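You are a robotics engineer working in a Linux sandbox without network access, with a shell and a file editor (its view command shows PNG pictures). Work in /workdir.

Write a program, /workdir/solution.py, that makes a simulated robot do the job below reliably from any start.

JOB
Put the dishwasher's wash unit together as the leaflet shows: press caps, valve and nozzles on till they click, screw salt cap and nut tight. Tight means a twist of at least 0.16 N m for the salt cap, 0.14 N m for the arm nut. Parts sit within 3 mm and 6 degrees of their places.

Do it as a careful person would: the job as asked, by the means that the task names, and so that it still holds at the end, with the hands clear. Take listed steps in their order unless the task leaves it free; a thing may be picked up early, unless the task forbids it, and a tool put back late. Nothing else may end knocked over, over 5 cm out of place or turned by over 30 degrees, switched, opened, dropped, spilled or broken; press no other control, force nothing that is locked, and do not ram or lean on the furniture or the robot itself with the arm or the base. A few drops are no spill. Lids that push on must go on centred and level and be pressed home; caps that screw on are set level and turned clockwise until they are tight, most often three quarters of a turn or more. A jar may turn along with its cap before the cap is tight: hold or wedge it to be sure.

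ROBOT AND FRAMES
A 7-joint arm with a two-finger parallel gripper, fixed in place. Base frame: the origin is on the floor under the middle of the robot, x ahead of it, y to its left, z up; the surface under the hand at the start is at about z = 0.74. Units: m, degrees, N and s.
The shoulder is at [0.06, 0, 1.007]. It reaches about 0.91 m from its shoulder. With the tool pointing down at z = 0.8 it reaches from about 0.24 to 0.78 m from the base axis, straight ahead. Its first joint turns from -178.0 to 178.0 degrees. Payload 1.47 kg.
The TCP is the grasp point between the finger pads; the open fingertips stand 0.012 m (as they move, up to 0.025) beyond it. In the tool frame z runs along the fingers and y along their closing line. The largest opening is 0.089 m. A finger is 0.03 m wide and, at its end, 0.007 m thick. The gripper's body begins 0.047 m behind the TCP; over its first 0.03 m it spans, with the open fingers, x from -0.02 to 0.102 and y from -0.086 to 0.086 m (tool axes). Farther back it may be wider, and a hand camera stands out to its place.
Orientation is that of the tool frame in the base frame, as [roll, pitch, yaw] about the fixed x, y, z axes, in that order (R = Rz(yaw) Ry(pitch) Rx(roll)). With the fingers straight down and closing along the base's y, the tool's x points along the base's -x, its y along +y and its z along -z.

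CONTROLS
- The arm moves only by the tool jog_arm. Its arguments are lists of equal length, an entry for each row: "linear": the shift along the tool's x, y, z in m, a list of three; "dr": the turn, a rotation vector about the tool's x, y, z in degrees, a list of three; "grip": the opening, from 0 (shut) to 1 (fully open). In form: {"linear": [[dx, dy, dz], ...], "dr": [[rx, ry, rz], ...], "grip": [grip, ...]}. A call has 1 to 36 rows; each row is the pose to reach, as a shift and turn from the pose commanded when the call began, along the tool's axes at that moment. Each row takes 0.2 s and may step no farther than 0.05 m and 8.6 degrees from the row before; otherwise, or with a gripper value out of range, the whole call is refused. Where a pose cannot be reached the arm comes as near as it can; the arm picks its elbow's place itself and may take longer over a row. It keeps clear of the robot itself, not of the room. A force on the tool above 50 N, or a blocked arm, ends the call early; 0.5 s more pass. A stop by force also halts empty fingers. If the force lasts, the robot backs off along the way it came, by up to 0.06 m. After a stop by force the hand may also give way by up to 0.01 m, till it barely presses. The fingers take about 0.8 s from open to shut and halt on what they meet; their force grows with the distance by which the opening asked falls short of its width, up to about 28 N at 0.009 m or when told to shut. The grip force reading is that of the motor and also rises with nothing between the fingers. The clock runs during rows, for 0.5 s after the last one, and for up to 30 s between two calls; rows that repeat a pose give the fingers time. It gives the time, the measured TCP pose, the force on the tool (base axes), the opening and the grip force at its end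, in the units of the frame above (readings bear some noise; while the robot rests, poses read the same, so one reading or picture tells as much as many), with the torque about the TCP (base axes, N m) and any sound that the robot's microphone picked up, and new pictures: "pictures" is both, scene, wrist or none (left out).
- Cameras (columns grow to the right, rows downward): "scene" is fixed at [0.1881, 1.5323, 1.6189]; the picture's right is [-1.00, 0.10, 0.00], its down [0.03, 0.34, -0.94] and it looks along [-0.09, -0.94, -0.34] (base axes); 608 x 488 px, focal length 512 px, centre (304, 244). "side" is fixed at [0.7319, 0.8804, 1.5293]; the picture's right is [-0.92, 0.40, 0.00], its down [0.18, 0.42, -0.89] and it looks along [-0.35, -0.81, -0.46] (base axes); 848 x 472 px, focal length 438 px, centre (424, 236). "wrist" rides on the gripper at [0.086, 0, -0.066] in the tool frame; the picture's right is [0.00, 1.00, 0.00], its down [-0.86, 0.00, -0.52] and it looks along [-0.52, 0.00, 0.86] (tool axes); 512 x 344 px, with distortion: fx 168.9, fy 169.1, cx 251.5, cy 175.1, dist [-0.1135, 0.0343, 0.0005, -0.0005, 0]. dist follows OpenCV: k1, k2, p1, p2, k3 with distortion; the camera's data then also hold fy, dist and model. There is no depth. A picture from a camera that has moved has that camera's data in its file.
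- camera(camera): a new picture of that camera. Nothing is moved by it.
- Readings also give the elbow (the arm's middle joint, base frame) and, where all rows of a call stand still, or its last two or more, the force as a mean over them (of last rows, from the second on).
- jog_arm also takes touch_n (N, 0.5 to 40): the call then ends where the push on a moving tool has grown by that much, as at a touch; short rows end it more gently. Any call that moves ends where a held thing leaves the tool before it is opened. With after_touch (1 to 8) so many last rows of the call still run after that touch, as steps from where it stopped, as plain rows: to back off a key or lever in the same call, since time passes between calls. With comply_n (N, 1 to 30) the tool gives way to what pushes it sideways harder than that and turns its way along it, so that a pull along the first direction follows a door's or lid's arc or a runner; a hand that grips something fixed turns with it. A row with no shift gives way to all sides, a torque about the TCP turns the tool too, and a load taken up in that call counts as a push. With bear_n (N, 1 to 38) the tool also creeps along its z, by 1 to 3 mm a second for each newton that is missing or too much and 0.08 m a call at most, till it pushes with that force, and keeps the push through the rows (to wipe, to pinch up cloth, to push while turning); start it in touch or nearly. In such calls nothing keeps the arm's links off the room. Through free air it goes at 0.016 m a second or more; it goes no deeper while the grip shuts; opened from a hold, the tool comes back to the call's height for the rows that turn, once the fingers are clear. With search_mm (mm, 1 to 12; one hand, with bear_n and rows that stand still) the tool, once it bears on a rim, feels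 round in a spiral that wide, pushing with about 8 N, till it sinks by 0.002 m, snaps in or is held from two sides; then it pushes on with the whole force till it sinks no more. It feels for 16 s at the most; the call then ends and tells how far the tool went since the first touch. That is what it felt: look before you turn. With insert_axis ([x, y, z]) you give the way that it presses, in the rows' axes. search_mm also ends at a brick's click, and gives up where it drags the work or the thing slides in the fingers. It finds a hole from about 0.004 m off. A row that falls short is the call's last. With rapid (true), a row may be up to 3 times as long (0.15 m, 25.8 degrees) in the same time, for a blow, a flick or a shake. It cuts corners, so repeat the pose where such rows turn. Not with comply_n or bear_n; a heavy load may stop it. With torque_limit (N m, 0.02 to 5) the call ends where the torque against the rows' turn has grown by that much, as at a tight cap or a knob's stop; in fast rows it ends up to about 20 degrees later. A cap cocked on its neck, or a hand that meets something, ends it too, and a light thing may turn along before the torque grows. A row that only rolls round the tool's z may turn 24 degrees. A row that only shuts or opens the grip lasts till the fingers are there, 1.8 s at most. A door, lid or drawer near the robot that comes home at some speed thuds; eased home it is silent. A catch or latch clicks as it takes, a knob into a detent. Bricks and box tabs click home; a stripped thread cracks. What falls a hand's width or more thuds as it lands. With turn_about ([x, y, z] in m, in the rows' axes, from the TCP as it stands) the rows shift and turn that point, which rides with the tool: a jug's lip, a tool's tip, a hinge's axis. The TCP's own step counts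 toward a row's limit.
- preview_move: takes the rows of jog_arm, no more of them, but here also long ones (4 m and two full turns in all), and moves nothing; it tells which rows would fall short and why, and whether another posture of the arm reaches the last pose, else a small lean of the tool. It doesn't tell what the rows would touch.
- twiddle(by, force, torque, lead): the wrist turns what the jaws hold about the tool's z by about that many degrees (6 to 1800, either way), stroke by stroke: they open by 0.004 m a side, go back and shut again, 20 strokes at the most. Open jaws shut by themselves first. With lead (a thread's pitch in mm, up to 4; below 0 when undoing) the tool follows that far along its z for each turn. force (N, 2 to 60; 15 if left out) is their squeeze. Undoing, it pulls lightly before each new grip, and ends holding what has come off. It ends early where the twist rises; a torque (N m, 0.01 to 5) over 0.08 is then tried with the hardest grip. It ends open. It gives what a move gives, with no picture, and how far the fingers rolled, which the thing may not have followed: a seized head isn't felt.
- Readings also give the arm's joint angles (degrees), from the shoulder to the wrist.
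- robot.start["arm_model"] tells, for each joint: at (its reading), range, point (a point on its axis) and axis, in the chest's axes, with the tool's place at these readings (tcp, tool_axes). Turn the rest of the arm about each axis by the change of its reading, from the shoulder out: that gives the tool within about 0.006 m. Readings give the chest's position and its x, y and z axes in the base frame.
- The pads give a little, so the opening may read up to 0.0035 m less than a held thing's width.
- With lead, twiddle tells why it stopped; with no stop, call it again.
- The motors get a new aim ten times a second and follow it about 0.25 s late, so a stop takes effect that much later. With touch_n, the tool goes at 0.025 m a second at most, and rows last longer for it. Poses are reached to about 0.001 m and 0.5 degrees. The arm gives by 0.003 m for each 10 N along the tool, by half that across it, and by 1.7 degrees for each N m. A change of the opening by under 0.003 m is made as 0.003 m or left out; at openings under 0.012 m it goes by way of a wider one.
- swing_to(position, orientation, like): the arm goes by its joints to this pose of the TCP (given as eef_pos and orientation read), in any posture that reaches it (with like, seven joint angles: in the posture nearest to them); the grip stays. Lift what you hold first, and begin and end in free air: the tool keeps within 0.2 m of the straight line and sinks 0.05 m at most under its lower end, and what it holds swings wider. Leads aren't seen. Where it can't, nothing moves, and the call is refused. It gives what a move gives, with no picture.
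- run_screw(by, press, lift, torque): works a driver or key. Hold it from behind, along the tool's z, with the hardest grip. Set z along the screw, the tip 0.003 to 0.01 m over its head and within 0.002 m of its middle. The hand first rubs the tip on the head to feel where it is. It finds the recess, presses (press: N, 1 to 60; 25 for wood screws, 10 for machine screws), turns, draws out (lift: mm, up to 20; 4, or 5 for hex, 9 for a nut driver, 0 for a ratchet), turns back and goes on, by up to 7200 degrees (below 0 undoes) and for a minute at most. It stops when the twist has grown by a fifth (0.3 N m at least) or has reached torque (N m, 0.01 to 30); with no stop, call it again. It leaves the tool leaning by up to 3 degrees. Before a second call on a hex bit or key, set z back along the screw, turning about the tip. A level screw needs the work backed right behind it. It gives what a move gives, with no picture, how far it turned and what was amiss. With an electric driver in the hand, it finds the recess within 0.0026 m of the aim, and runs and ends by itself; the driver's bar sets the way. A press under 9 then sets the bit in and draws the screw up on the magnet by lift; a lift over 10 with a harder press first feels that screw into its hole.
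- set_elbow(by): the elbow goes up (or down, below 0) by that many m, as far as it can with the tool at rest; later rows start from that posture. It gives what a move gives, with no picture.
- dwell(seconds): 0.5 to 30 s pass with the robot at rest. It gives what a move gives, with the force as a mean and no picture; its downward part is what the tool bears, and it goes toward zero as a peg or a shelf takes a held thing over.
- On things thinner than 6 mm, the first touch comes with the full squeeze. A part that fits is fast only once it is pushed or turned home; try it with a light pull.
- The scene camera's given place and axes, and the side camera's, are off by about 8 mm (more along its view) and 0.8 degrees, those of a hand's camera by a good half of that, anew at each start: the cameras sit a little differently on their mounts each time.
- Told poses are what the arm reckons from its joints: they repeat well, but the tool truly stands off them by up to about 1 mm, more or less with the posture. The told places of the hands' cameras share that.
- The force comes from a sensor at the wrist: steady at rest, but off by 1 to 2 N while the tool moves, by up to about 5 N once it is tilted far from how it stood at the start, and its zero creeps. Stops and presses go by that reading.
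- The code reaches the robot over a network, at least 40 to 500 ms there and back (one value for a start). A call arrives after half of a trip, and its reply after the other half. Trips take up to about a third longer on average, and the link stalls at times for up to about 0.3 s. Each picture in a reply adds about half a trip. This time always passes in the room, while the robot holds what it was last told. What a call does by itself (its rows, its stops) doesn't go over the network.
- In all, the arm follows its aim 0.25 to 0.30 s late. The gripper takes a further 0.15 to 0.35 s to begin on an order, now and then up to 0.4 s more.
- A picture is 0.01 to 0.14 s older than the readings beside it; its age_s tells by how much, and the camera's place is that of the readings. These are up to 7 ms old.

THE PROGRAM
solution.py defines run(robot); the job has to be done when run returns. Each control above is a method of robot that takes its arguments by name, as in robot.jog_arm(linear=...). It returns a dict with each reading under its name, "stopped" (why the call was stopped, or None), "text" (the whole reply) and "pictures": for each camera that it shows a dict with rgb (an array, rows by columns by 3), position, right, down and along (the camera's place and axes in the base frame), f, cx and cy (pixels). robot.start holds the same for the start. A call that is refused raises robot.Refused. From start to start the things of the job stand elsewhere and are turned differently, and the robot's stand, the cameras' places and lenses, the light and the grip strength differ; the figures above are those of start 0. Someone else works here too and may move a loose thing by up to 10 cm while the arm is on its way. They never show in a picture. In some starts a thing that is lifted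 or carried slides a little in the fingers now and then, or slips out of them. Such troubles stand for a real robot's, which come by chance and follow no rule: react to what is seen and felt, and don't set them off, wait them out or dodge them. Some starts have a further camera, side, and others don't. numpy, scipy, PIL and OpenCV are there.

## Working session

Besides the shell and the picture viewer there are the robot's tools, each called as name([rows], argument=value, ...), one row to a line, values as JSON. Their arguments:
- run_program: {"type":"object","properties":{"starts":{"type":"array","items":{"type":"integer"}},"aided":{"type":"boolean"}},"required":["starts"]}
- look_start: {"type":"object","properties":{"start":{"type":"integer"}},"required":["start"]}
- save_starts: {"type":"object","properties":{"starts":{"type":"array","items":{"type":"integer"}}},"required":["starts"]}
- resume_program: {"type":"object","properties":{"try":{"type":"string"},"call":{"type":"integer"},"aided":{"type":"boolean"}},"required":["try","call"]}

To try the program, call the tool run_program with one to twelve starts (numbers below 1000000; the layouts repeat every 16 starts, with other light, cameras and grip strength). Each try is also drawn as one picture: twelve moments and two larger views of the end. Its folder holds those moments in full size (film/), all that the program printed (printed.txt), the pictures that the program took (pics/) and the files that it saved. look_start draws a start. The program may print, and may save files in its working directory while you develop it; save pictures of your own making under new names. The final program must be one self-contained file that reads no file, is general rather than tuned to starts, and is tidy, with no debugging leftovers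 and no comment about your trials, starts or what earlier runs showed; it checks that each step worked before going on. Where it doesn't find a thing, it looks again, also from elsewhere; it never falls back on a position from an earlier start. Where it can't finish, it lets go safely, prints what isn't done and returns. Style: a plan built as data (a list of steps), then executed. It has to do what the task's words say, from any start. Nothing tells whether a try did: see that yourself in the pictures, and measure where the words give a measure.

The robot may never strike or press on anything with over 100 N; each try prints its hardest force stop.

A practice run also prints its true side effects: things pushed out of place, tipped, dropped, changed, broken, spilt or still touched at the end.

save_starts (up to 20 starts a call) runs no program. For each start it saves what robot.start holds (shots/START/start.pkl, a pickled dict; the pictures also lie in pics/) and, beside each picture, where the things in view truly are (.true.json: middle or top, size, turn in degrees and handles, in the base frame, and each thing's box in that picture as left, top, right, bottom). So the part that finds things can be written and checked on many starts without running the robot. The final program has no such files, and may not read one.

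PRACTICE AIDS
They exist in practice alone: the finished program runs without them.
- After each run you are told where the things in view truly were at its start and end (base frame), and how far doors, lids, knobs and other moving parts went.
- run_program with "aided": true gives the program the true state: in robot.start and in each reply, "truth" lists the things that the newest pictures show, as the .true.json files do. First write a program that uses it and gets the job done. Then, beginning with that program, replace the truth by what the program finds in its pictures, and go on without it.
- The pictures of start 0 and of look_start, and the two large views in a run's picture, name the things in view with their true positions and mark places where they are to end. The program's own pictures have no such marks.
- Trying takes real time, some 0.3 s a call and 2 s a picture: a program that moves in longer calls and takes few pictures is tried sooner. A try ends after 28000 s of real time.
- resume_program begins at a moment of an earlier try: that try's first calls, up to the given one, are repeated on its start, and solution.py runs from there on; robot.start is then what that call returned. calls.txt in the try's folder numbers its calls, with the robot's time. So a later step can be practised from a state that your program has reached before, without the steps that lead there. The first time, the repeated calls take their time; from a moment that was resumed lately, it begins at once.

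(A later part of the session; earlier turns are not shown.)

```bash
cd /workdir; cat src/40_bench* src/50_looking*
```

```text
# ------------------------------------------------------------------------------------------- what is on the table

@dataclass(eq=False)
class Part:
    """A part: its body, or where it was last while it is missing; the step that fitted it; how far it is screwed on."""
    name: str
    body: Body = None
    last_seen: np.ndarray = None
    step: Step = None
    turned: float = 0

    @property
    def kind(self):
        return KINDS[self.name]

    @property
    def top(self):
        return self.body.pose.p + self.kind.top * MM * UP

    def put(self, pose):
        self.body, self.last_seen = Body(self.kind.shape, pose), pose.p

    def strike(self):
        self.body = self.step = None


@dataclass(frozen=True, eq=False)
class Grasp:
    """The tool's pose in the frame of the part, and the part's width between the fingers."""
    tool: Pose
    width: float


def grasp_of(kind, side, tilt, shift, hold):
    """A grasp with the camera to this side of the part; the fingers' middle misses the part's axis by the shift."""
    width = kind.widths[side % 180 // 90] * MM
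    axes = tool_axes(side, tilt)
    tips = level(side) * shift + UP * (kind.top - hold + 15 * np.sin(np.radians(tilt))) * MM
    return Grasp(Pose(tips - fingertip(width) * axes[:, 2], axes), width)


def over_deck(point, height):
    """The point at this height (mm) over the deck."""
    return at_height(point, TABLE_Z + (DECK + height) * MM)


class Bench:
    """The things on the table as far as they are known, and the room that they leave for the hand."""

    def __init__(self):
        self.base = self.leaflet = None
        self.trays = []
        self.parts = [Part(step.part) for step in PLAN if step.at]

    def part(self, name):
        return next(part for part in self.parts if part.name == name)

    def fitted(self):
        return [part for part in self.parts if part.step]

    def loose(self):
        return [part for part in self.parts if not part.step]

    def fixtures(self):
        return [body for body in (self.base, self.leaflet, *self.trays) if body] + [part.body for part in self.fitted()]

    def bodies(self, without=None):
        bodies = self.fixtures() + [part.body for part in self.loose() if part.body]
        return [body for body in bodies if not without or body is not without.body]

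    def on_base(self, point):
        return (abs(self.base.pose.local(point)[:2]) < np.array(BASE_SIZE) * MM / 2).all()

    def floor_at(self, point):
        on_tray = any((abs(tray.pose.local(point)[:2]) / MM < np.array(TRAY_SIZE) / 2 + 4).all() for tray in self.trays)
        return TABLE_Z + (DECK if self.on_base(point) else on_tray * TRAY_FLOOR) * MM

    def move_base(self, pose):
        """Records the base's new pose; the parts on it go along."""
        pose = standing(at_height(pose.p, TABLE_Z), pose.yaw)
        for part in self.parts:
            if part.body and self.on_base(part.body.pose.p):
                part.put(pose @ self.base.pose.inverse() @ part.body.pose)
        self.base.pose = pose

    def seat(self, step):
        """The pose in which the step's part is to end."""
        frame = self.part(step.on).body.pose if step.on else self.base.pose
        return standing(over_deck(frame(np.array([*step.at, 0]) * MM), step.home), frame.yaw)

    def free_spot(self, part):
        """A pose on a tray, well within reach and near the part, where there is room all round it."""
        others = self.room(part).points
        spots = [standing(at_height(tray.pose(np.array([x, y, 0]) * MM), TABLE_Z + TRAY_FLOOR * MM), part.body.pose.yaw)
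                 for tray in self.trays for x in range(-120, 121, 20) for y in range(-80, 81, 20)]
        options = [(10 * apart(spot.p, part.body.pose.p), spot) for spot in spots
                   if 0.36 < apart(spot.p, SHOULDER) < 0.68]
        spot = best_of(options, lambda spot: Body(part.kind.shape, spot).gap_to(others), enough=0.025, least=0.008)
        if spot is None:
            raise Trouble("there is no free spot on the trays")
        return spot

    def room(self, without=None):
        return Room(self.bodies(without))


class Room:
    """Tells how far the hand stays from some bodies."""

    def __init__(self, bodies):
        self.points = np.vstack([np.zeros((0, 3))] + [body.skin for body in bodies])

    def clearance(self, tool, hand, load=None):
        """The gap that the hand leaves at this pose; the load is a body in the tool's frame."""
        offsets = self.points - tool.p
        near = (offsets[:, 2] > -0.09) & (np.hypot(offsets[:, 0], offsets[:, 1]) < 0.2 + np.maximum(offsets[:, 2], 0))
        local = offsets[near] @ tool.R
        gap = hand.distance(local).min(initial=0.05)
        return min(gap, load.gap_to(local)) if load else gap

    def shaft(self, tool, hand, rise):
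        """The gap that the hand leaves on its way straight down to this pose."""
        return min(self.clearance(tool.moved(k * rise * UP), hand) for k in (0, 0.3, 0.6, 1))

    def route(self, start, goal, hand, load=None):
        """Rows from start to goal: up, round the robot as low as is safe, and down."""
        wanted = min(0.015, self.clearance(start, hand, load), self.clearance(goal, hand, load)) - 0.001
        lowest = max(start.p[2], goal.p[2], 0.86 if apart(start.p, goal.p) > 0.12 else 0)
        best = (-np.inf, None)
        for inward in (0, 0.06, 0.12):
            for height in lowest + np.array([0, 0.02, 0.04, 0.07, 0.11]):
                corners = [drawn_in(Pose(at_height(pose.p, height), pose.R)).moved(-inward * level(azimuth(pose.p)))
                           for pose in (start, goal)]
                rows = [pose for a, b in zip([start, *corners], [*corners, goal])
                        for pose in arc(a, b)]
                rows = [drawn_in(pose) for pose in rows[:-1]] + [goal]
                gap = min(self.clearance(pose, hand, load) for pose in rows)
                if gap >= wanted:
                    return rows
                best = max(best, (gap, rows), key=lambda entry: entry[0])
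        if best[0] < min(wanted, 0.002):
            raise Trouble("there is no free way for the hand")
        return best[1]


def best_of(options, gap_of, enough=0.005, least=0.0008):
    """Of (cost, option) pairs, the option that best weighs its cost (mm) against its gap; None if none has room."""
    best, best_worth = None, -np.inf
    for cost, option in sorted(options, key=lambda entry: entry[0]):
        if enough / MM - cost <= best_worth:
            break
        gap = gap_of(option)
        if gap >= least and min(gap, enough) / MM - cost > best_worth:
            best, best_worth = option, min(gap, enough) / MM - cost
    return best


# --------------------------------------------------------------------------------------------------------- looking

FOUND, STILL_THERE = 0.5, 0.3
LEAFLET_REST = Pose(np.zeros(3), turn([1, 0, 0], 60))
ON_FLOOR = (0.01, 0.01, 0.0005, FIXED, FIXED, 0.1)
IN_PLACE = (0.001, 0.001, 0.002, FIXED, FIXED, 0.03)


def in_view(body, picture, blockers):
    return picture.shows(body.pose(body.shape.face), blockers).mean()


class Looker:
    """Moves the hand about and keeps the bench's record in line with the pictures."""

    def __init__(self, robot):
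        self.arm = Arm(robot)
        self.bench = Bench()
        self.calibration = Calibration()
        self.held = None
        self.load = None

    def picture(self):
        return Picture(self.arm.shoot(), self.calibration)

    def way_to(self, goal, start=None, opening=None):
        hand = hand_shape(self.arm.opening, opening or self.arm.opening)
        return self.bench.room(self.held).route(start or self.arm.aim, goal, hand, self.load)

    def view_from(self, eye, tilt=0, facing=None):
        """Takes a picture with the camera at about this place."""
        room, hand = self.bench.room(self.held), hand_shape(self.arm.opening)
        outward = azimuth(eye)
        liked = 0 if facing is None else wrap(facing - outward)
        options = []
        for roll in {liked, *range(-120, 121, 40)}:
            for lean in range(tilt, 46, 8):
                for rise in (0, 0.02, 0.05, 0.1):
                    axes = tool_axes(outward + roll, lean)
                    wished = Pose(eye + rise * UP - axes @ CAMERA, axes)
                    pose = drawn_in(wished).moved(-0.001 * level(outward))
                    pose = pose.moved(max(0.23 - apart(pose.p, SHOULDER), 0) * level(azimuth(pose.p)))
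                    cost = abs(roll - liked) / 40 + (lean - tilt) / 8 + 100 * rise + 200 * apart(pose.p, wished.p)
                    if within_reach(pose):
                        options.append((cost, pose))
        pose = best_of(options, lambda pose: room.clearance(pose, hand, self.load), enough=0.02, least=0.012)
        if pose is None:
            raise Trouble("there is no room for a look")
        self.arm.move(self.way_to(pose))
        return self.picture()

    def view_afar(self, bearing):
        return self.view_from(at_height(SHOULDER + 0.55 * level(bearing), 1.13), tilt=25)

    def view_around(self, middle, skew=0):
        """Four pictures that cover a tray's worth of the table."""
        axes = turn(UP, azimuth(middle) + skew)
        return [self.view_from(at_height(middle + axes @ (out, side, 0), 0.99), tilt=20)
                for out, side in ((-0.07, -0.08), (0.08, -0.08), (0.08, 0.08), (-0.07, 0.08))]

    def find_base(self):
        """Looks to both sides of the hand till the base shows."""
        first, pictures = azimuth(self.arm.pose.p), []
        for swings in ((0,), (30,), (-30,), (60,), (-60,), (15, -15), (90, 45), (-45, -90)):
            pictures += [self.view_afar(np.clip(first + swing, -150, 150)) for swing in swings]
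            found = search(BASE, pictures, SHOULDER + 0.3 * level(first), 0.7, floor=TABLE_Z, cell=0.004, count=3)
            if found and found[0][0] > FOUND:
                return found[0][1]
        raise Trouble("the base was not found")

    def survey(self, step):
        """Finds the base, calibrates the camera on it, and finds the leaflet, the trays and the parts."""
        self.arm.retreat()
        bench = self.bench = Bench()
        bench.base = self.find_base()
        middle = bench.base.pose.p
        side = 1 if azimuth(self.arm.pose.p) < azimuth(middle) else -1
        far = [self.view_afar(azimuth(middle) + side * swing) for swing in (-40, -20, 0, 20, 40)]
        self.calibrate(far)
        leaflets = search(LEAFLET, far, middle, 0.6, [bench.base], rest=LEAFLET_REST, floor=TABLE_Z, cell=0.004)
        bench.leaflet = leaflets[0][1] if leaflets and leaflets[0][0] > STILL_THERE else None
        near = [self.view_from(at_height(middle + CAMERA[0] * level(facing), 0.985), facing=facing)
                for facing in azimuth(middle) + np.array([-135, -45, 45, 135])]
        if self.calibrate(far + near) < 0.7:
            raise Trouble("the camera could not be calibrated on the base")
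        for score, tray in search(TRAY, far + near, middle, 0.7, bench.fixtures(), floor=TABLE_Z, cell=0.004):
            if score > 0.4 and all(apart(tray.pose.p, other.pose.p) > 0.24 for other in bench.trays):
                bench.trays.append(tray)
        if not bench.trays:
            raise Trouble("no tray was found")
        found = []
        for tray in bench.trays:
            pictures = self.view_around(tray.pose.p)
            tray.pose = fit(tray, pictures, ON_FLOOR, [bench.base])[0].pose
            found += self.sightings(pictures + near, tray.pose.p)
        self.record(found, FOUND)
        dev_survey(self)  #dev

    def calibrate(self, pictures):
        """Calibrates the camera on the base; returns the match."""
        self.bench.base.pose, self.calibration, match = calibrate(self.bench.base, pictures, self.calibration.mount)
        return match

    def sightings(self, pictures, middle, floor=TABLE_Z + 0.002):
        """Where the parts that are missing from the record may stand: (score, name, body)."""
        missing = [part.name for part in self.bench.parts if not part.body]
        return [(score, name, body) for name in dict.fromkeys(missing)
                for score, body in search(KINDS[name].shape, pictures, middle, 0.26, self.bench.fixtures(),
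                                          floor=floor, count=3 + missing.count(name))]

    def record(self, sightings, least):
        """Gives the best sightings that stand on a floor and overlap nothing known to the missing parts."""
        bench = self.bench
        for score, name, body in sorted(sightings, key=lambda entry: -entry[0]):
            part = next((part for part in bench.parts if part.name == name and not part.body), None)
            floor = bench.floor_at(body.pose.p)
            if part and score > least and abs(body.pose.p[2] - floor) < 0.012:
                body.pose = Pose(at_height(body.pose.p, floor), body.pose.R)
                if not any(body.overlaps(other) for other in bench.bodies() if other not in bench.trays):
                    part.put(body.pose)
                    log('   record', name, body.pose.p * 1e3, round(score, 2))  #dev

    def look_again(self, middle, least=FOUND, skew=0):
        """Looks at the table round this point, strikes parts that have gone from the record, and finds missing ones."""
        bench, pictures = self.bench, self.view_around(middle, skew)
        for part in bench.loose():
            if part.body and apart(part.body.pose.p, middle) < 0.22:
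                if judge(part.body, pictures, ON_FLOOR, bench.bodies(part))[1] < STILL_THERE:
                    log('   struck', part.name)  #dev
                    part.strike()
        self.record(self.sightings(pictures, middle), least)
        if apart(middle, bench.base.pose.p) < 0.25:
            self.record(self.sightings(pictures, bench.base.pose.p, TABLE_Z + DECK * MM), least)

    def find(self, part):
        """Makes sure that the part is in the record, looking first where it was last seen."""
        places = [part.last_seen, *(tray.pose.p for tray in self.bench.trays), self.bench.base.pose.p]
        for least, skew in ((FOUND, 0), (0.35, 45)):
            for middle in places:
                if not part.body and middle is not None:
                    self.look_again(middle, least, skew)
        if not part.body:
            raise Trouble(f"the {part.name} was not found")

    def look_at(self, part, facing):
        """Measures the part's place from straight above; tells whether it and its neighbours stand as recorded."""
        bench, place = self.bench, part.body.pose.p
        picture = self.view_from(part.top + 0.11 * UP, facing=facing)
        body, match = locate(part.body, picture, bench.bodies(part))
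        score = match * colour_share(body, [picture], bench.bodies(part)) ** 0.5
        log('   nadir', (body.pose.p - place) * 1e3, round(match, 2), round(score, 2))  #dev
        part.put(standing(at_height(body.pose.p, place[2]), body.pose.yaw))
        gone = [part] * bool(score < STILL_THERE)
        for other in bench.loose():
            if other is not part and other.body and apart(other.body.pose.p, place) < 0.15:
                blockers = bench.bodies(other)
                if in_view(other.body, picture, blockers) > 0.9:
                    score = judge(other.body, [picture], ON_FLOOR, blockers)[1]
                    if score < 0.35: log('   neighbour', other.name, round(score, 2))  #dev
                    gone += [other] * bool(score < 0.08)
        for other in gone:
            other.strike()
        if gone:
            self.look_again(place)
        return not gone

    def track_base(self, picture):
        """Corrects the poses of the base and the spray arm from a picture taken over them; tells whether it could."""
        bench = self.bench
        load = [Body(self.load.shape, picture.tool @ self.load.pose)] if self.load else []
        for reaches in ((4, 3, 2, 1.5, 1.5), (12, 9, 6, 4, 3, 2, 1.5, 1.5)):
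            base, match, count = fit(bench.base, [picture], (0.004, 0.004, 0.001, FIXED, FIXED, 0.03),
                                     load + [part.body for part in bench.fitted()], reaches=reaches)
            log('   base', (base.pose.p - bench.base.pose.p) * 1e3, round(wrap(base.pose.yaw - bench.base.pose.yaw), 2), round(match, 2), count)  #dev
            if match > 0.7 and count > 30:
                bench.move_base(base.pose)
                return not bench.part("spray arm").step or self.track_spray_arm(picture, load)
        return False

    def track_spray_arm(self, picture, load):
        """Finds how the spray arm, which spins freely, is turned; its nozzles go along."""
        bench = self.bench
        spray, nozzles = bench.part("spray arm"), [part for part in bench.fitted() if part.step.on]
        drums = tuple(drum(8, 14, 30, part.step.at[0]) for part in nozzles)
        shape = replace(SPRAY_ARM, drums=SPRAY_ARM.drums + drums, outlined=drums)
        blockers = load + [part.body for part in bench.fitted() if part.name == "arm nut"]
        hub, found = bench.seat(spray.step).p, []
        for yaw in spray.body.pose.yaw + np.array([0, 30, -30, 60, -60, 90]):
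            poses = [standing(hub, yaw + change) for change in np.arange(-16, 16, 0.2)]
            body = likeliest(Body(shape, standing(hub, yaw)), picture, poses, blockers)
            found.append(fit(body, [picture], (0.0003, 0.0003, 0.001, FIXED, 0.01, 0.05), blockers, body.pose.R,
                             (2, 1.5, 1.5)))
            if found[-1][1] > 0.6:
                break
        body, match, count = max(found, key=lambda entry: entry[1])
        log('   arm', body.pose.R.T @ (body.pose.p - hub) * 1e3, 'yaw', round(wrap(body.pose.yaw - bench.base.pose.yaw), 2), 'lean', round(body.pose.lean, 1), round(match, 2), count, len(found))  #dev
        if match < 0.4 or count < 20:
            return False
        spray.put(standing(at_height(body.pose.p, hub[2]), body.pose.yaw))
        for part in nozzles:
            part.put(bench.seat(part.step))
        return True

    def look_over_base(self):
        """Brings the base's pose up to date from high above it, wherever it has gone; returns the pictures."""
        bench = self.bench
        pictures = self.view_around(bench.base.pose.p)
        if not any(map(self.track_base, pictures)):
            found = search(BASE, pictures, bench.base.pose.p, 0.35, floor=TABLE_Z, cell=0.004, count=3)
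            if found and found[0][0] > STILL_THERE:
                bench.move_base(found[0][1].pose)
            if not any(map(self.track_base, pictures)):
                raise Trouble("the base was not found")
        return pictures

    def check(self, part):
        """Makes sure that the part shows in its place: from where the hand is, or else from two other sides."""
        for look in range(3):
            facing = azimuth(part.top) + 140 * look - 210
            picture = self.view_from(part.top + 0.12 * UP, facing=facing) if look else self.picture()
            self.track_base(picture)
            body, score = judge(part.body, [picture], IN_PLACE, self.bench.bodies(part))
            log('   check', (body.pose.p - part.body.pose.p) * 1e3, round(wrap(body.pose.yaw - part.body.pose.yaw), 1), round(score, 2))  #dev
            if score > STILL_THERE:
                return
        part.strike()
        raise Trouble(f"the {part.name} does not show in its place")
```

```bash
cd /workdir; cat src/60_handling* dev/rec.py dev/exp.py dev/exp2.py dev/view.py
```

```text
# -------------------------------------------------------------------------------------------------------- handling

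PLAY = 0.009
TILTS = (0, 5, 10, 15, 20, 26, 32, 40)


def turns_of(kind, pose):
    """The poses in which the part looks the same as in this one."""
    if kind.shape.period:
        return [pose, pose @ standing((0, 0, 0), 180)]
    return [standing(pose.p, azimuth(pose.p) + roll) for roll in range(-150, 151, 15)]


def grasps_of(kind, tilt, hold):
    """The grasps with this tilt, each with its cost."""
    sides = [0] if not kind.shape.period else range(0, 360, 180 // len(kind.widths))
    shifts = [0] if kind.shape.period else [0, 5, -5, 9, -9]
    return [(abs(shift) / 3 + side % 180 / 90, grasp_of(kind, side, tilt, shift * MM, hold))
            for side in sides for shift in shifts]


def stance(room, poses, grasp, liked=0):
    """Of these poses of a part, one that leaves the hand room, with the wrist turned about as liked; or None."""
    hand = hand_shape(grasp.width + PLAY)
    options = [(abs(wrist_turn(pose @ grasp.tool) - liked) / 150, pose) for pose in poses
               if within_reach(pose @ grasp.tool) and within_reach((pose @ grasp.tool).moved(0.025 * UP))]
    return best_of(options, lambda pose: room.shaft(pose @ grasp.tool, hand, 0.04))


class Handler(Looker):
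    """Takes parts up, carries them and puts them down. The load is the held part's body in the tool's frame."""

    in_work = grasp = shown_at = None

    @property
    def load_pose(self):
        return self.arm.pose @ self.load.pose

    def tool_for(self, pose):
        """The tool's pose that puts the held part in this one."""
        return pose @ self.load.pose.inverse()

    def plan_grasp(self, part, place, tilts, hold):
        """A grasp that suits the part both where it is and at the place: (its pose, the grasp), or None."""
        kind, room = part.kind, self.bench.room(part)
        here = [part.body.pose] if kind.shape.period else turns_of(kind, part.body.pose)

        def gap(grasp):
            poses = [stance(room, poses, grasp) for poses in (here, turns_of(kind, place))]
            hand = hand_shape(grasp.width + PLAY)
            return min(room.shaft(pose @ grasp.tool, hand, 0.04) if pose else -1 for pose in poses)

        grasp = best_of([(cost + tilt / 5, grasp) for tilt in tilts for cost, grasp in grasps_of(kind, tilt, hold)], gap)
        return grasp and (stance(room, here, grasp), grasp)

    def pick(self, part, place, tilts, hold):
        """Takes hold of the part so that it can be set at the place; tells whether any grasp suits."""
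        self.in_work = part
        for _ in range(5):
            self.find(part)
            plan = self.plan_grasp(part, place, tilts, hold)
            if not plan:
                return False
            pose, grasp = plan
            if self.look_at(part, facing_of(pose @ grasp.tool)) and apart(pose.p, part.body.pose.p) < 0.003:
                pose = part.body.pose if part.kind.shape.period else Pose(part.body.pose.p, pose.R)
                if self.reach_over(part, pose @ grasp.tool, grasp.width + PLAY):
                    self.close_on(part, pose, grasp)
                    return True
        raise Trouble(f"the {part.name} does not stay in its place")

    def reach_over(self, part, tool, opening):
        """Brings the open fingers just over the part; tells whether it still stands there."""
        high = drawn_in(tool.moved(0.05 * UP))
        low = drawn_in(Pose(at_height(tool.p, part.top[2] + 0.032), tool.R))
        self.arm.move(self.way_to(high, opening=opening) + line(high, low), opening)
        body, match = locate(part.body, self.picture(), self.bench.bodies(part))
        log('   hover', (body.pose.p - part.body.pose.p) * 1e3, round(match, 2))  #dev
        return match > STILL_THERE and apart(body.pose.p, part.body.pose.p) < 0.003

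    def close_on(self, part, pose, grasp):
        arm, tool = self.arm, pose @ grasp.tool
        if arm.touch(tool, 0.004, force=4):
            raise Trouble(f"the fingers met something beside the {part.name}")
        arm.set_opening(0)
        if abs(arm.opening - grasp.width) > 0.003:
            raise Trouble(f"the fingers did not close on the {part.name}")
        pitch = twist_between(tool, arm.pose)[1][1]
        in_hand = Pose(arm.pose.local(pose.p) * (1, 0, 1), turn([0, 1, 0], -pitch) @ grasp.tool.R.T)
        log('   in hand', arm.pose.local(pose.p) * 1e3, 'roll', round(wrist_turn(tool)), 'tilt', round(180 - tool.lean))  #dev
        self.held, self.grasp, self.load = part, grasp, Body(part.kind.shape, in_hand)
        self.shown_at = self.see_load(self.picture())

    def holds(self):
        return self.held and abs(self.arm.opening - self.grasp.width) < 0.004

    def see_load(self, picture):
        """How far the held part shows from where it should, across the camera's view of it."""
        middle = np.array([0, 0, self.held.kind.top * MM / 2])
        body = Body(self.load.shape, picture.tool @ self.load.pose)
        side = picture.tool.R[:, 1]
        across = unit(np.cross(side, body.pose(middle) - picture.camera.p))
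        axes = np.column_stack([across, side, np.cross(across, side)])
        seen, match, count = fit(body, [picture], (0.005, 0.0003, 0.0003, 0.005, 0.05, 0.005), axes=axes)
        log('   seen', round((seen.pose(middle) - body.pose(middle)) @ across * 1e3, 2), twist_between(body.pose, seen.pose)[1].round(1), round(match, 2), count)  #dev
        return (seen.pose(middle) - body.pose(middle)) @ across

    def carry_over(self, pose, height):
        """Carries the held part to this height over the pose."""
        lift = upward(self.arm.aim, 0.04)
        self.arm.move(lift + self.way_to(drawn_in(self.tool_for(pose).moved(height * UP)), lift[-1]))

    def draw_clear(self):
        """Draws the held part up out of what guides it; tells whether it came under a light pull."""
        arm, room = self.arm, self.bench.room(self.held)
        for height in np.arange(0, 0.1, 0.005):
            if Body(self.load.shape, self.load_pose.moved(height * UP)).gap_to(room.points) > 0.002:
                break
        self.unload()
        came = not height or not arm.follow(upward(arm.aim, height, 0.002), touch_n=5)
        if came:
            self.held.turned = 0
        return came

    def unload(self):
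        if np.linalg.norm(self.arm.force) > 2.5:
            self.arm.bear(0)

    def let_go(self):
        """Opens the fingers; the part is recorded where it was held."""
        self.unload()
        self.held.put(standing(self.load_pose.p, self.load_pose.yaw))
        self.held = self.load = None
        self.arm.set_opening(self.grasp.width + PLAY)

    def rise(self, height=0.045):
        self.arm.move(upward(self.arm.aim, height))

    def put_down(self, spot):
        arm, part = self.arm, self.held
        spot = stance(self.bench.room(part), turns_of(part.kind, spot), self.grasp)
        if not spot:
            raise Trouble(f"there is no room to put the {part.name} down")
        self.carry_over(spot, 0.02)
        near, deep = (self.tool_for(spot).moved(height * UP) for height in (0.004, -0.01))
        arm.follow(line(arm.aim, near, 0.004) + line(near, deep, 0.0012), touch_n=3)
        self.let_go()
        part.put(spot)
        self.rise()

    def shift(self, part):
        """Sets the part down where the hand can take it as it likes; tells whether it could be taken."""
        spot, kind = self.bench.free_spot(part), part.kind
        deeper = 6 * (len(kind.shape.outlined) < 2)
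        if not self.pick(part, spot, TILTS, min(kind.top - 4, kind.hold + deeper)):
            return False
        self.put_down(spot)
        return True

    def make_room(self, part):
        """Shifts the part, or else one of its neighbours."""
        near = [other for other in self.bench.loose() if other.body and apart(other.top, part.top) < 0.15]
        near.sort(key=lambda other: (other is not part, other.body.gap_to(part.body.skin)))
        if not any(other.body and self.shift(other) for other in near[:4]):
            raise Trouble(f"the {part.name} cannot be reached")

    def free_hand(self):
        """Whatever has happened: leaves the hand empty and clear of things."""
        if self.holds():
            try:
                if self.draw_clear():
                    return self.put_down(self.bench.free_spot(self.held))
            except Trouble:
                if self.holds():
                    self.arm.touch(Pose(at_height(self.arm.aim.p, TABLE_Z), self.arm.aim.R), 0.003)
        if self.holds():
            self.let_go()
        elif self.held:
            self.held.put(self.load_pose)
            self.held.strike()
            self.held = self.load = None
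        self.arm.set_opening(self.arm.opening + PLAY * (self.arm.grip == 0))
        self.rise()


import pickle as _pk, time as _time
np.set_printoptions(precision=2, suppress=True, linewidth=200)
_LOG = open('log.txt', 'w', buffering=1)
def log(*a): print(*a, file=_LOG)
class _Rec:
    def __init__(s, r):
        s._r = r; s.start = r.start; s.Refused = r.Refused; s.n = 0; s.pics = 0; s.last = r.start
    def __getattr__(s, name):
        f = getattr(s._r, name)
        def g(**kw):
            s.n += 1
            try: o = f(**kw)
            except s._r.Refused as e:
                log(f'  #{s.n} {name} REFUSED {e}'); raise
            if name == 'camera':
                _pk.dump({**s.last, 'pictures': o['pictures']}, open(f'p{s.n:04d}.pkl', 'wb')); log(f'  #{s.n} picture'); return o
            if name == 'preview_move': return o
            s.last = o
            opts = {k: (np.round(v, 2).tolist() if not isinstance(v, str) else v) for k, v in kw.items() if k not in ('linear', 'dr', 'grip')}
            known = ('time', 'eef_pos', 'orientation', 'wrist_force', 'wrist_torque', 'grip_width', 'grip_force', 'joint angles', 'elbow', 'chest', 'joints allow', 'mean force')
            extra = [l for l in o['text'].split('\n') if l.strip() and not l.startswith(known)]
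            log(f"  #{s.n} t{o['time']:.0f} {name[:7]} {len(kw.get('grip', []))} {opts or ''} p{np.round(np.array(o['eef_pos'])*1e3,1).tolist()} F{np.round(o['wrist_force'],1).tolist()} Tz{o['wrist_torque'][2]:.2f} w{o['grip_width']*1e3:.1f}/{o['grip_force']:.0f} j3,7 {o['joint angles'][2]:.0f},{o['joint angles'][6]:.0f}", *extra)
            return o
        return g
_run = run
def run(robot):
    t = _time.time(); r = _Rec(robot)
    try: _run(r)
    except Exception:
        import traceback; log(traceback.format_exc()); print(traceback.format_exc()[-600:])
    log('real', round(_time.time() - t), 'cpu', round(_time.process_time()), 'calls', r.n)


def dev_survey(s):
    bench = s.bench
    c = s.calibration; _pk.dump((c.mount.p, c.mount.R, c.white, c.offset), open('cal.pkl', 'wb')); log('offset', np.array(c.offset) * 1e3)
    log('base', bench.base.pose.p * 1e3, bench.base.pose.yaw, 'leaflet', bench.leaflet and bench.leaflet.pose.p * 1e3, 'missing', [p.name for p in bench.parts if not p.body])
    f = lambda x: x and (x.pose.p, x.pose.R)
    _pk.dump(dict(base=f(bench.base), leaflet=f(bench.leaflet), trays=[f(t) for t in bench.trays], parts=[f(p.body) for p in bench.parts]), open('bench.pkl', 'wb'))

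_missed = set()
def dev_miss(s, step):
    odd = int(abs(s.arm.robot.start['eef_pos'][0]) * 1e4) % 2
    if step in _missed: return False
    _missed.add(step)
    return (step.at[0] > 0) == bool(odd) if step.on else odd

def dev_caught(s, step, seat, clicks):
    arm = s.arm
    along = s.bench.seat(step).R[:, 0]
    def note(tag): log('   X', tag, (s.load_pose.p - seat.p) @ s.bench.seat(step).R[:, :2] * 1e3, 'd', round(step.entry - s.height, 1), 'F', arm.force @ s.bench.seat(step).R)
    note('touch')
    for push in (6, 11):
        arm.bear(push); note(f'push{push}')
        if arm.clicks > clicks: return True
        arm.bear(0.5); note('eased')
        depth = step.entry - s.height
        mid, F = arm.aim, []
        for k in (1, -1):
            arm.follow([mid.moved(k * 0.001 * along)] + [mid.moved(k * 0.0015 * along)] * 3); note(f'side{k}'); F.append(arm.force @ along)
        arm.follow([mid] * 2)
        log('   X stiffness', push, round(F[1] - F[0], 1), 'depth', round(depth, 1))
        if push == 11 and (F[1] - F[0] > 2.5 and depth > 0.5 or depth > 2.5): return True
    return False

FULL = list(PLAN)
def probe(s, _):
    arm, bench = s.arm, s.bench
    rng = np.random.default_rng(int(abs(arm.robot.start['eef_pos'][0]) * 1e4))
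    steps = {st.at[0]: st for st in FULL if st.on}
    def note(tag, st, pic=True):
        ok = ''
        if pic:
            P = s.picture(); lg = globals()['log']; got = []
            globals()['log'] = lambda *a: got.append(a)
            try: ok = s.track_base(P); s.see_load(P)
            finally: globals()['log'] = lg
            A = [g for g in got if g[0] == '   arm']; S = [g for g in got if g[0] == '   seen'][-1]
            ok = (f'yaw {A[-1][3]} lean {A[-1][5]} m {A[-1][6]}' if A and ok else 'LOST') + f' seen {S[1]} pitch {S[2][1]}'
        seat = bench.seat(st); R = seat.R[:, :2] * np.sign(st.at[0])
        log('   Y', tag, 'e', (s.load_pose.p - seat.p) @ R * 1e3, 'd', round(st.entry - s.height, 1), 'F', arm.force @ R, round(arm.force[2], 1), ok)
    for trial in range(12):
        st = steps[(-109, 109, -77, 45, 109, -109, 77, -45)[trial % 8]]
        try:
            if not s.holds():
                part = s.in_work = s.choose(st); s.fetch(part, st)
            st = replace(st, part=s.held.name)
            off = np.zeros(3) if trial % 2 == 0 else 1.2 * MM * level(rng.uniform(0, 360))
            seat = s.hover(st)
            log('   TRIAL', trial, st.at[0], 'off', off @ (bench.seat(st).R[:, :2] * np.sign(st.at[0])) * 1e3)
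            seat = seat.moved(off)
            above = s.tool_for(Pose(over_deck(seat.p, st.entry + 3), seat.R))
            centred = Pose(at_height(above.p, arm.aim.p[2]), above.R)
            side = above.moved(0.0015 * level(azimuth(above.p) + 90))
            arm.move([centred] + line(centred, side) + [side, above]); note('above', st)
            for k in range(9):
                goal = arm.aim.moved(-(0.0025 if k == 0 else 0.0012) * UP)
                arm.follow(line(arm.aim, goal, 0.0008) + [goal] * 2); note('step', st)
                if arm.force[2] > 1.5: break
            for push in (5, 8): arm.bear(push); note(f'push{push}', st, push == 8)
            if trial % 4 >= 2:
                arm.bear(4); mid = arm.aim
                for r in (1.5, 2.5):
                    arm.follow([mid.moved(r * MM * min(1, k / 3, (18 - k) / 3) * level(30 * k)) for k in range(19)] + [mid] * 2); note(f'stir{r}', st)
                arm.bear(8); note('push8', st, False)
            arm.bear(12); arm.bear(12); note('push12', st)
            arm.bear(0); arm.bear(0); note('eased', st, False)
            for k in range(7):
                goal = arm.aim.moved(0.0018 * UP); arm.follow(line(arm.aim, goal, 0.001) + [goal] * 2); note('lift', st, k == 6)
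        except Trouble as t:
            log('   TROUBLE', t)
            try: s.recover(st)
            except Trouble as t: log('   TROUBLE2', t)
    s.free_hand()
Fitter.probe = probe
def run(robot):
    r = _Rec(robot); f = Fitter(r)
    try:
        for step in [s for s in FULL if s.part in ('feed tower', 'bearing ring', 'spray arm', 'arm nut') or s.action == 'survey'] + [Step('probe')]:
            log('=====', step, step.at); f.perform(step)
    except Exception:
        import traceback; log(traceback.format_exc())
from data import *
import os
def pic(run,n):
    d=f'/workdir/runs/{run}/';p,R,w,*o=pickle.load(open(d+'cal.pkl','rb'))
    r=pickle.load(open(d+f'p{n:04d}.pkl','rb'));P=Picture(r,Calibration(Pose(p,R),o[0] if o else (0,0,0),w));P.reply=r;P.raw=r['pictures']['wrist']['rgb'];return P
def crop(P,at=None,half=48,k=5,bodies=(),label=''):
    u,v=P.project(P.tool([0,0,.025]) if at is None else at).round().astype(int)
    u=np.clip(u,half,512-half);v=np.clip(v,half,344-half)
    im=cv2.resize(P.raw[v-half:v+half,u-half:u+half,::-1],None,fx=k,fy=k,interpolation=cv2.INTER_CUBIC)
    for b in bodies:
        for a,c in P.outline(b)[1]: cv2.circle(im,(int(round((a-u+half+.5)*k-.5)),int(round((c-v+half+.5)*k-.5))),1,(255,0,255),-1)
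    cv2.putText(im,str(label),(3,14),0,.5,(0,255,255),1);return im
def sheet(ims,cols,name='a'):
    ims=list(ims);ims+=[ims[0]*0]*(-len(ims)%cols)
    cv2.imwrite(f'/workdir/pics/{name}.png',np.vstack([np.hstack(ims[i:i+cols]) for i in range(0,len(ims),cols)]))
if __name__=='__main__':
    run=sys.argv[1];ns=[int(x) for x in sys.argv[3:]]
    if sys.argv[2]=='full': sheet([cv2.putText(pic(run,n).raw[:300,:,::-1].copy(),str(n),(3,14),0,.5,(0,255,255),1) for n in ns],min(3,len(ns)))
    else: sheet([crop(pic(run,n),half=int(sys.argv[2]),k=max(2,160//int(sys.argv[2])),label=n) for n in ns],min(4,len(ns)))
```

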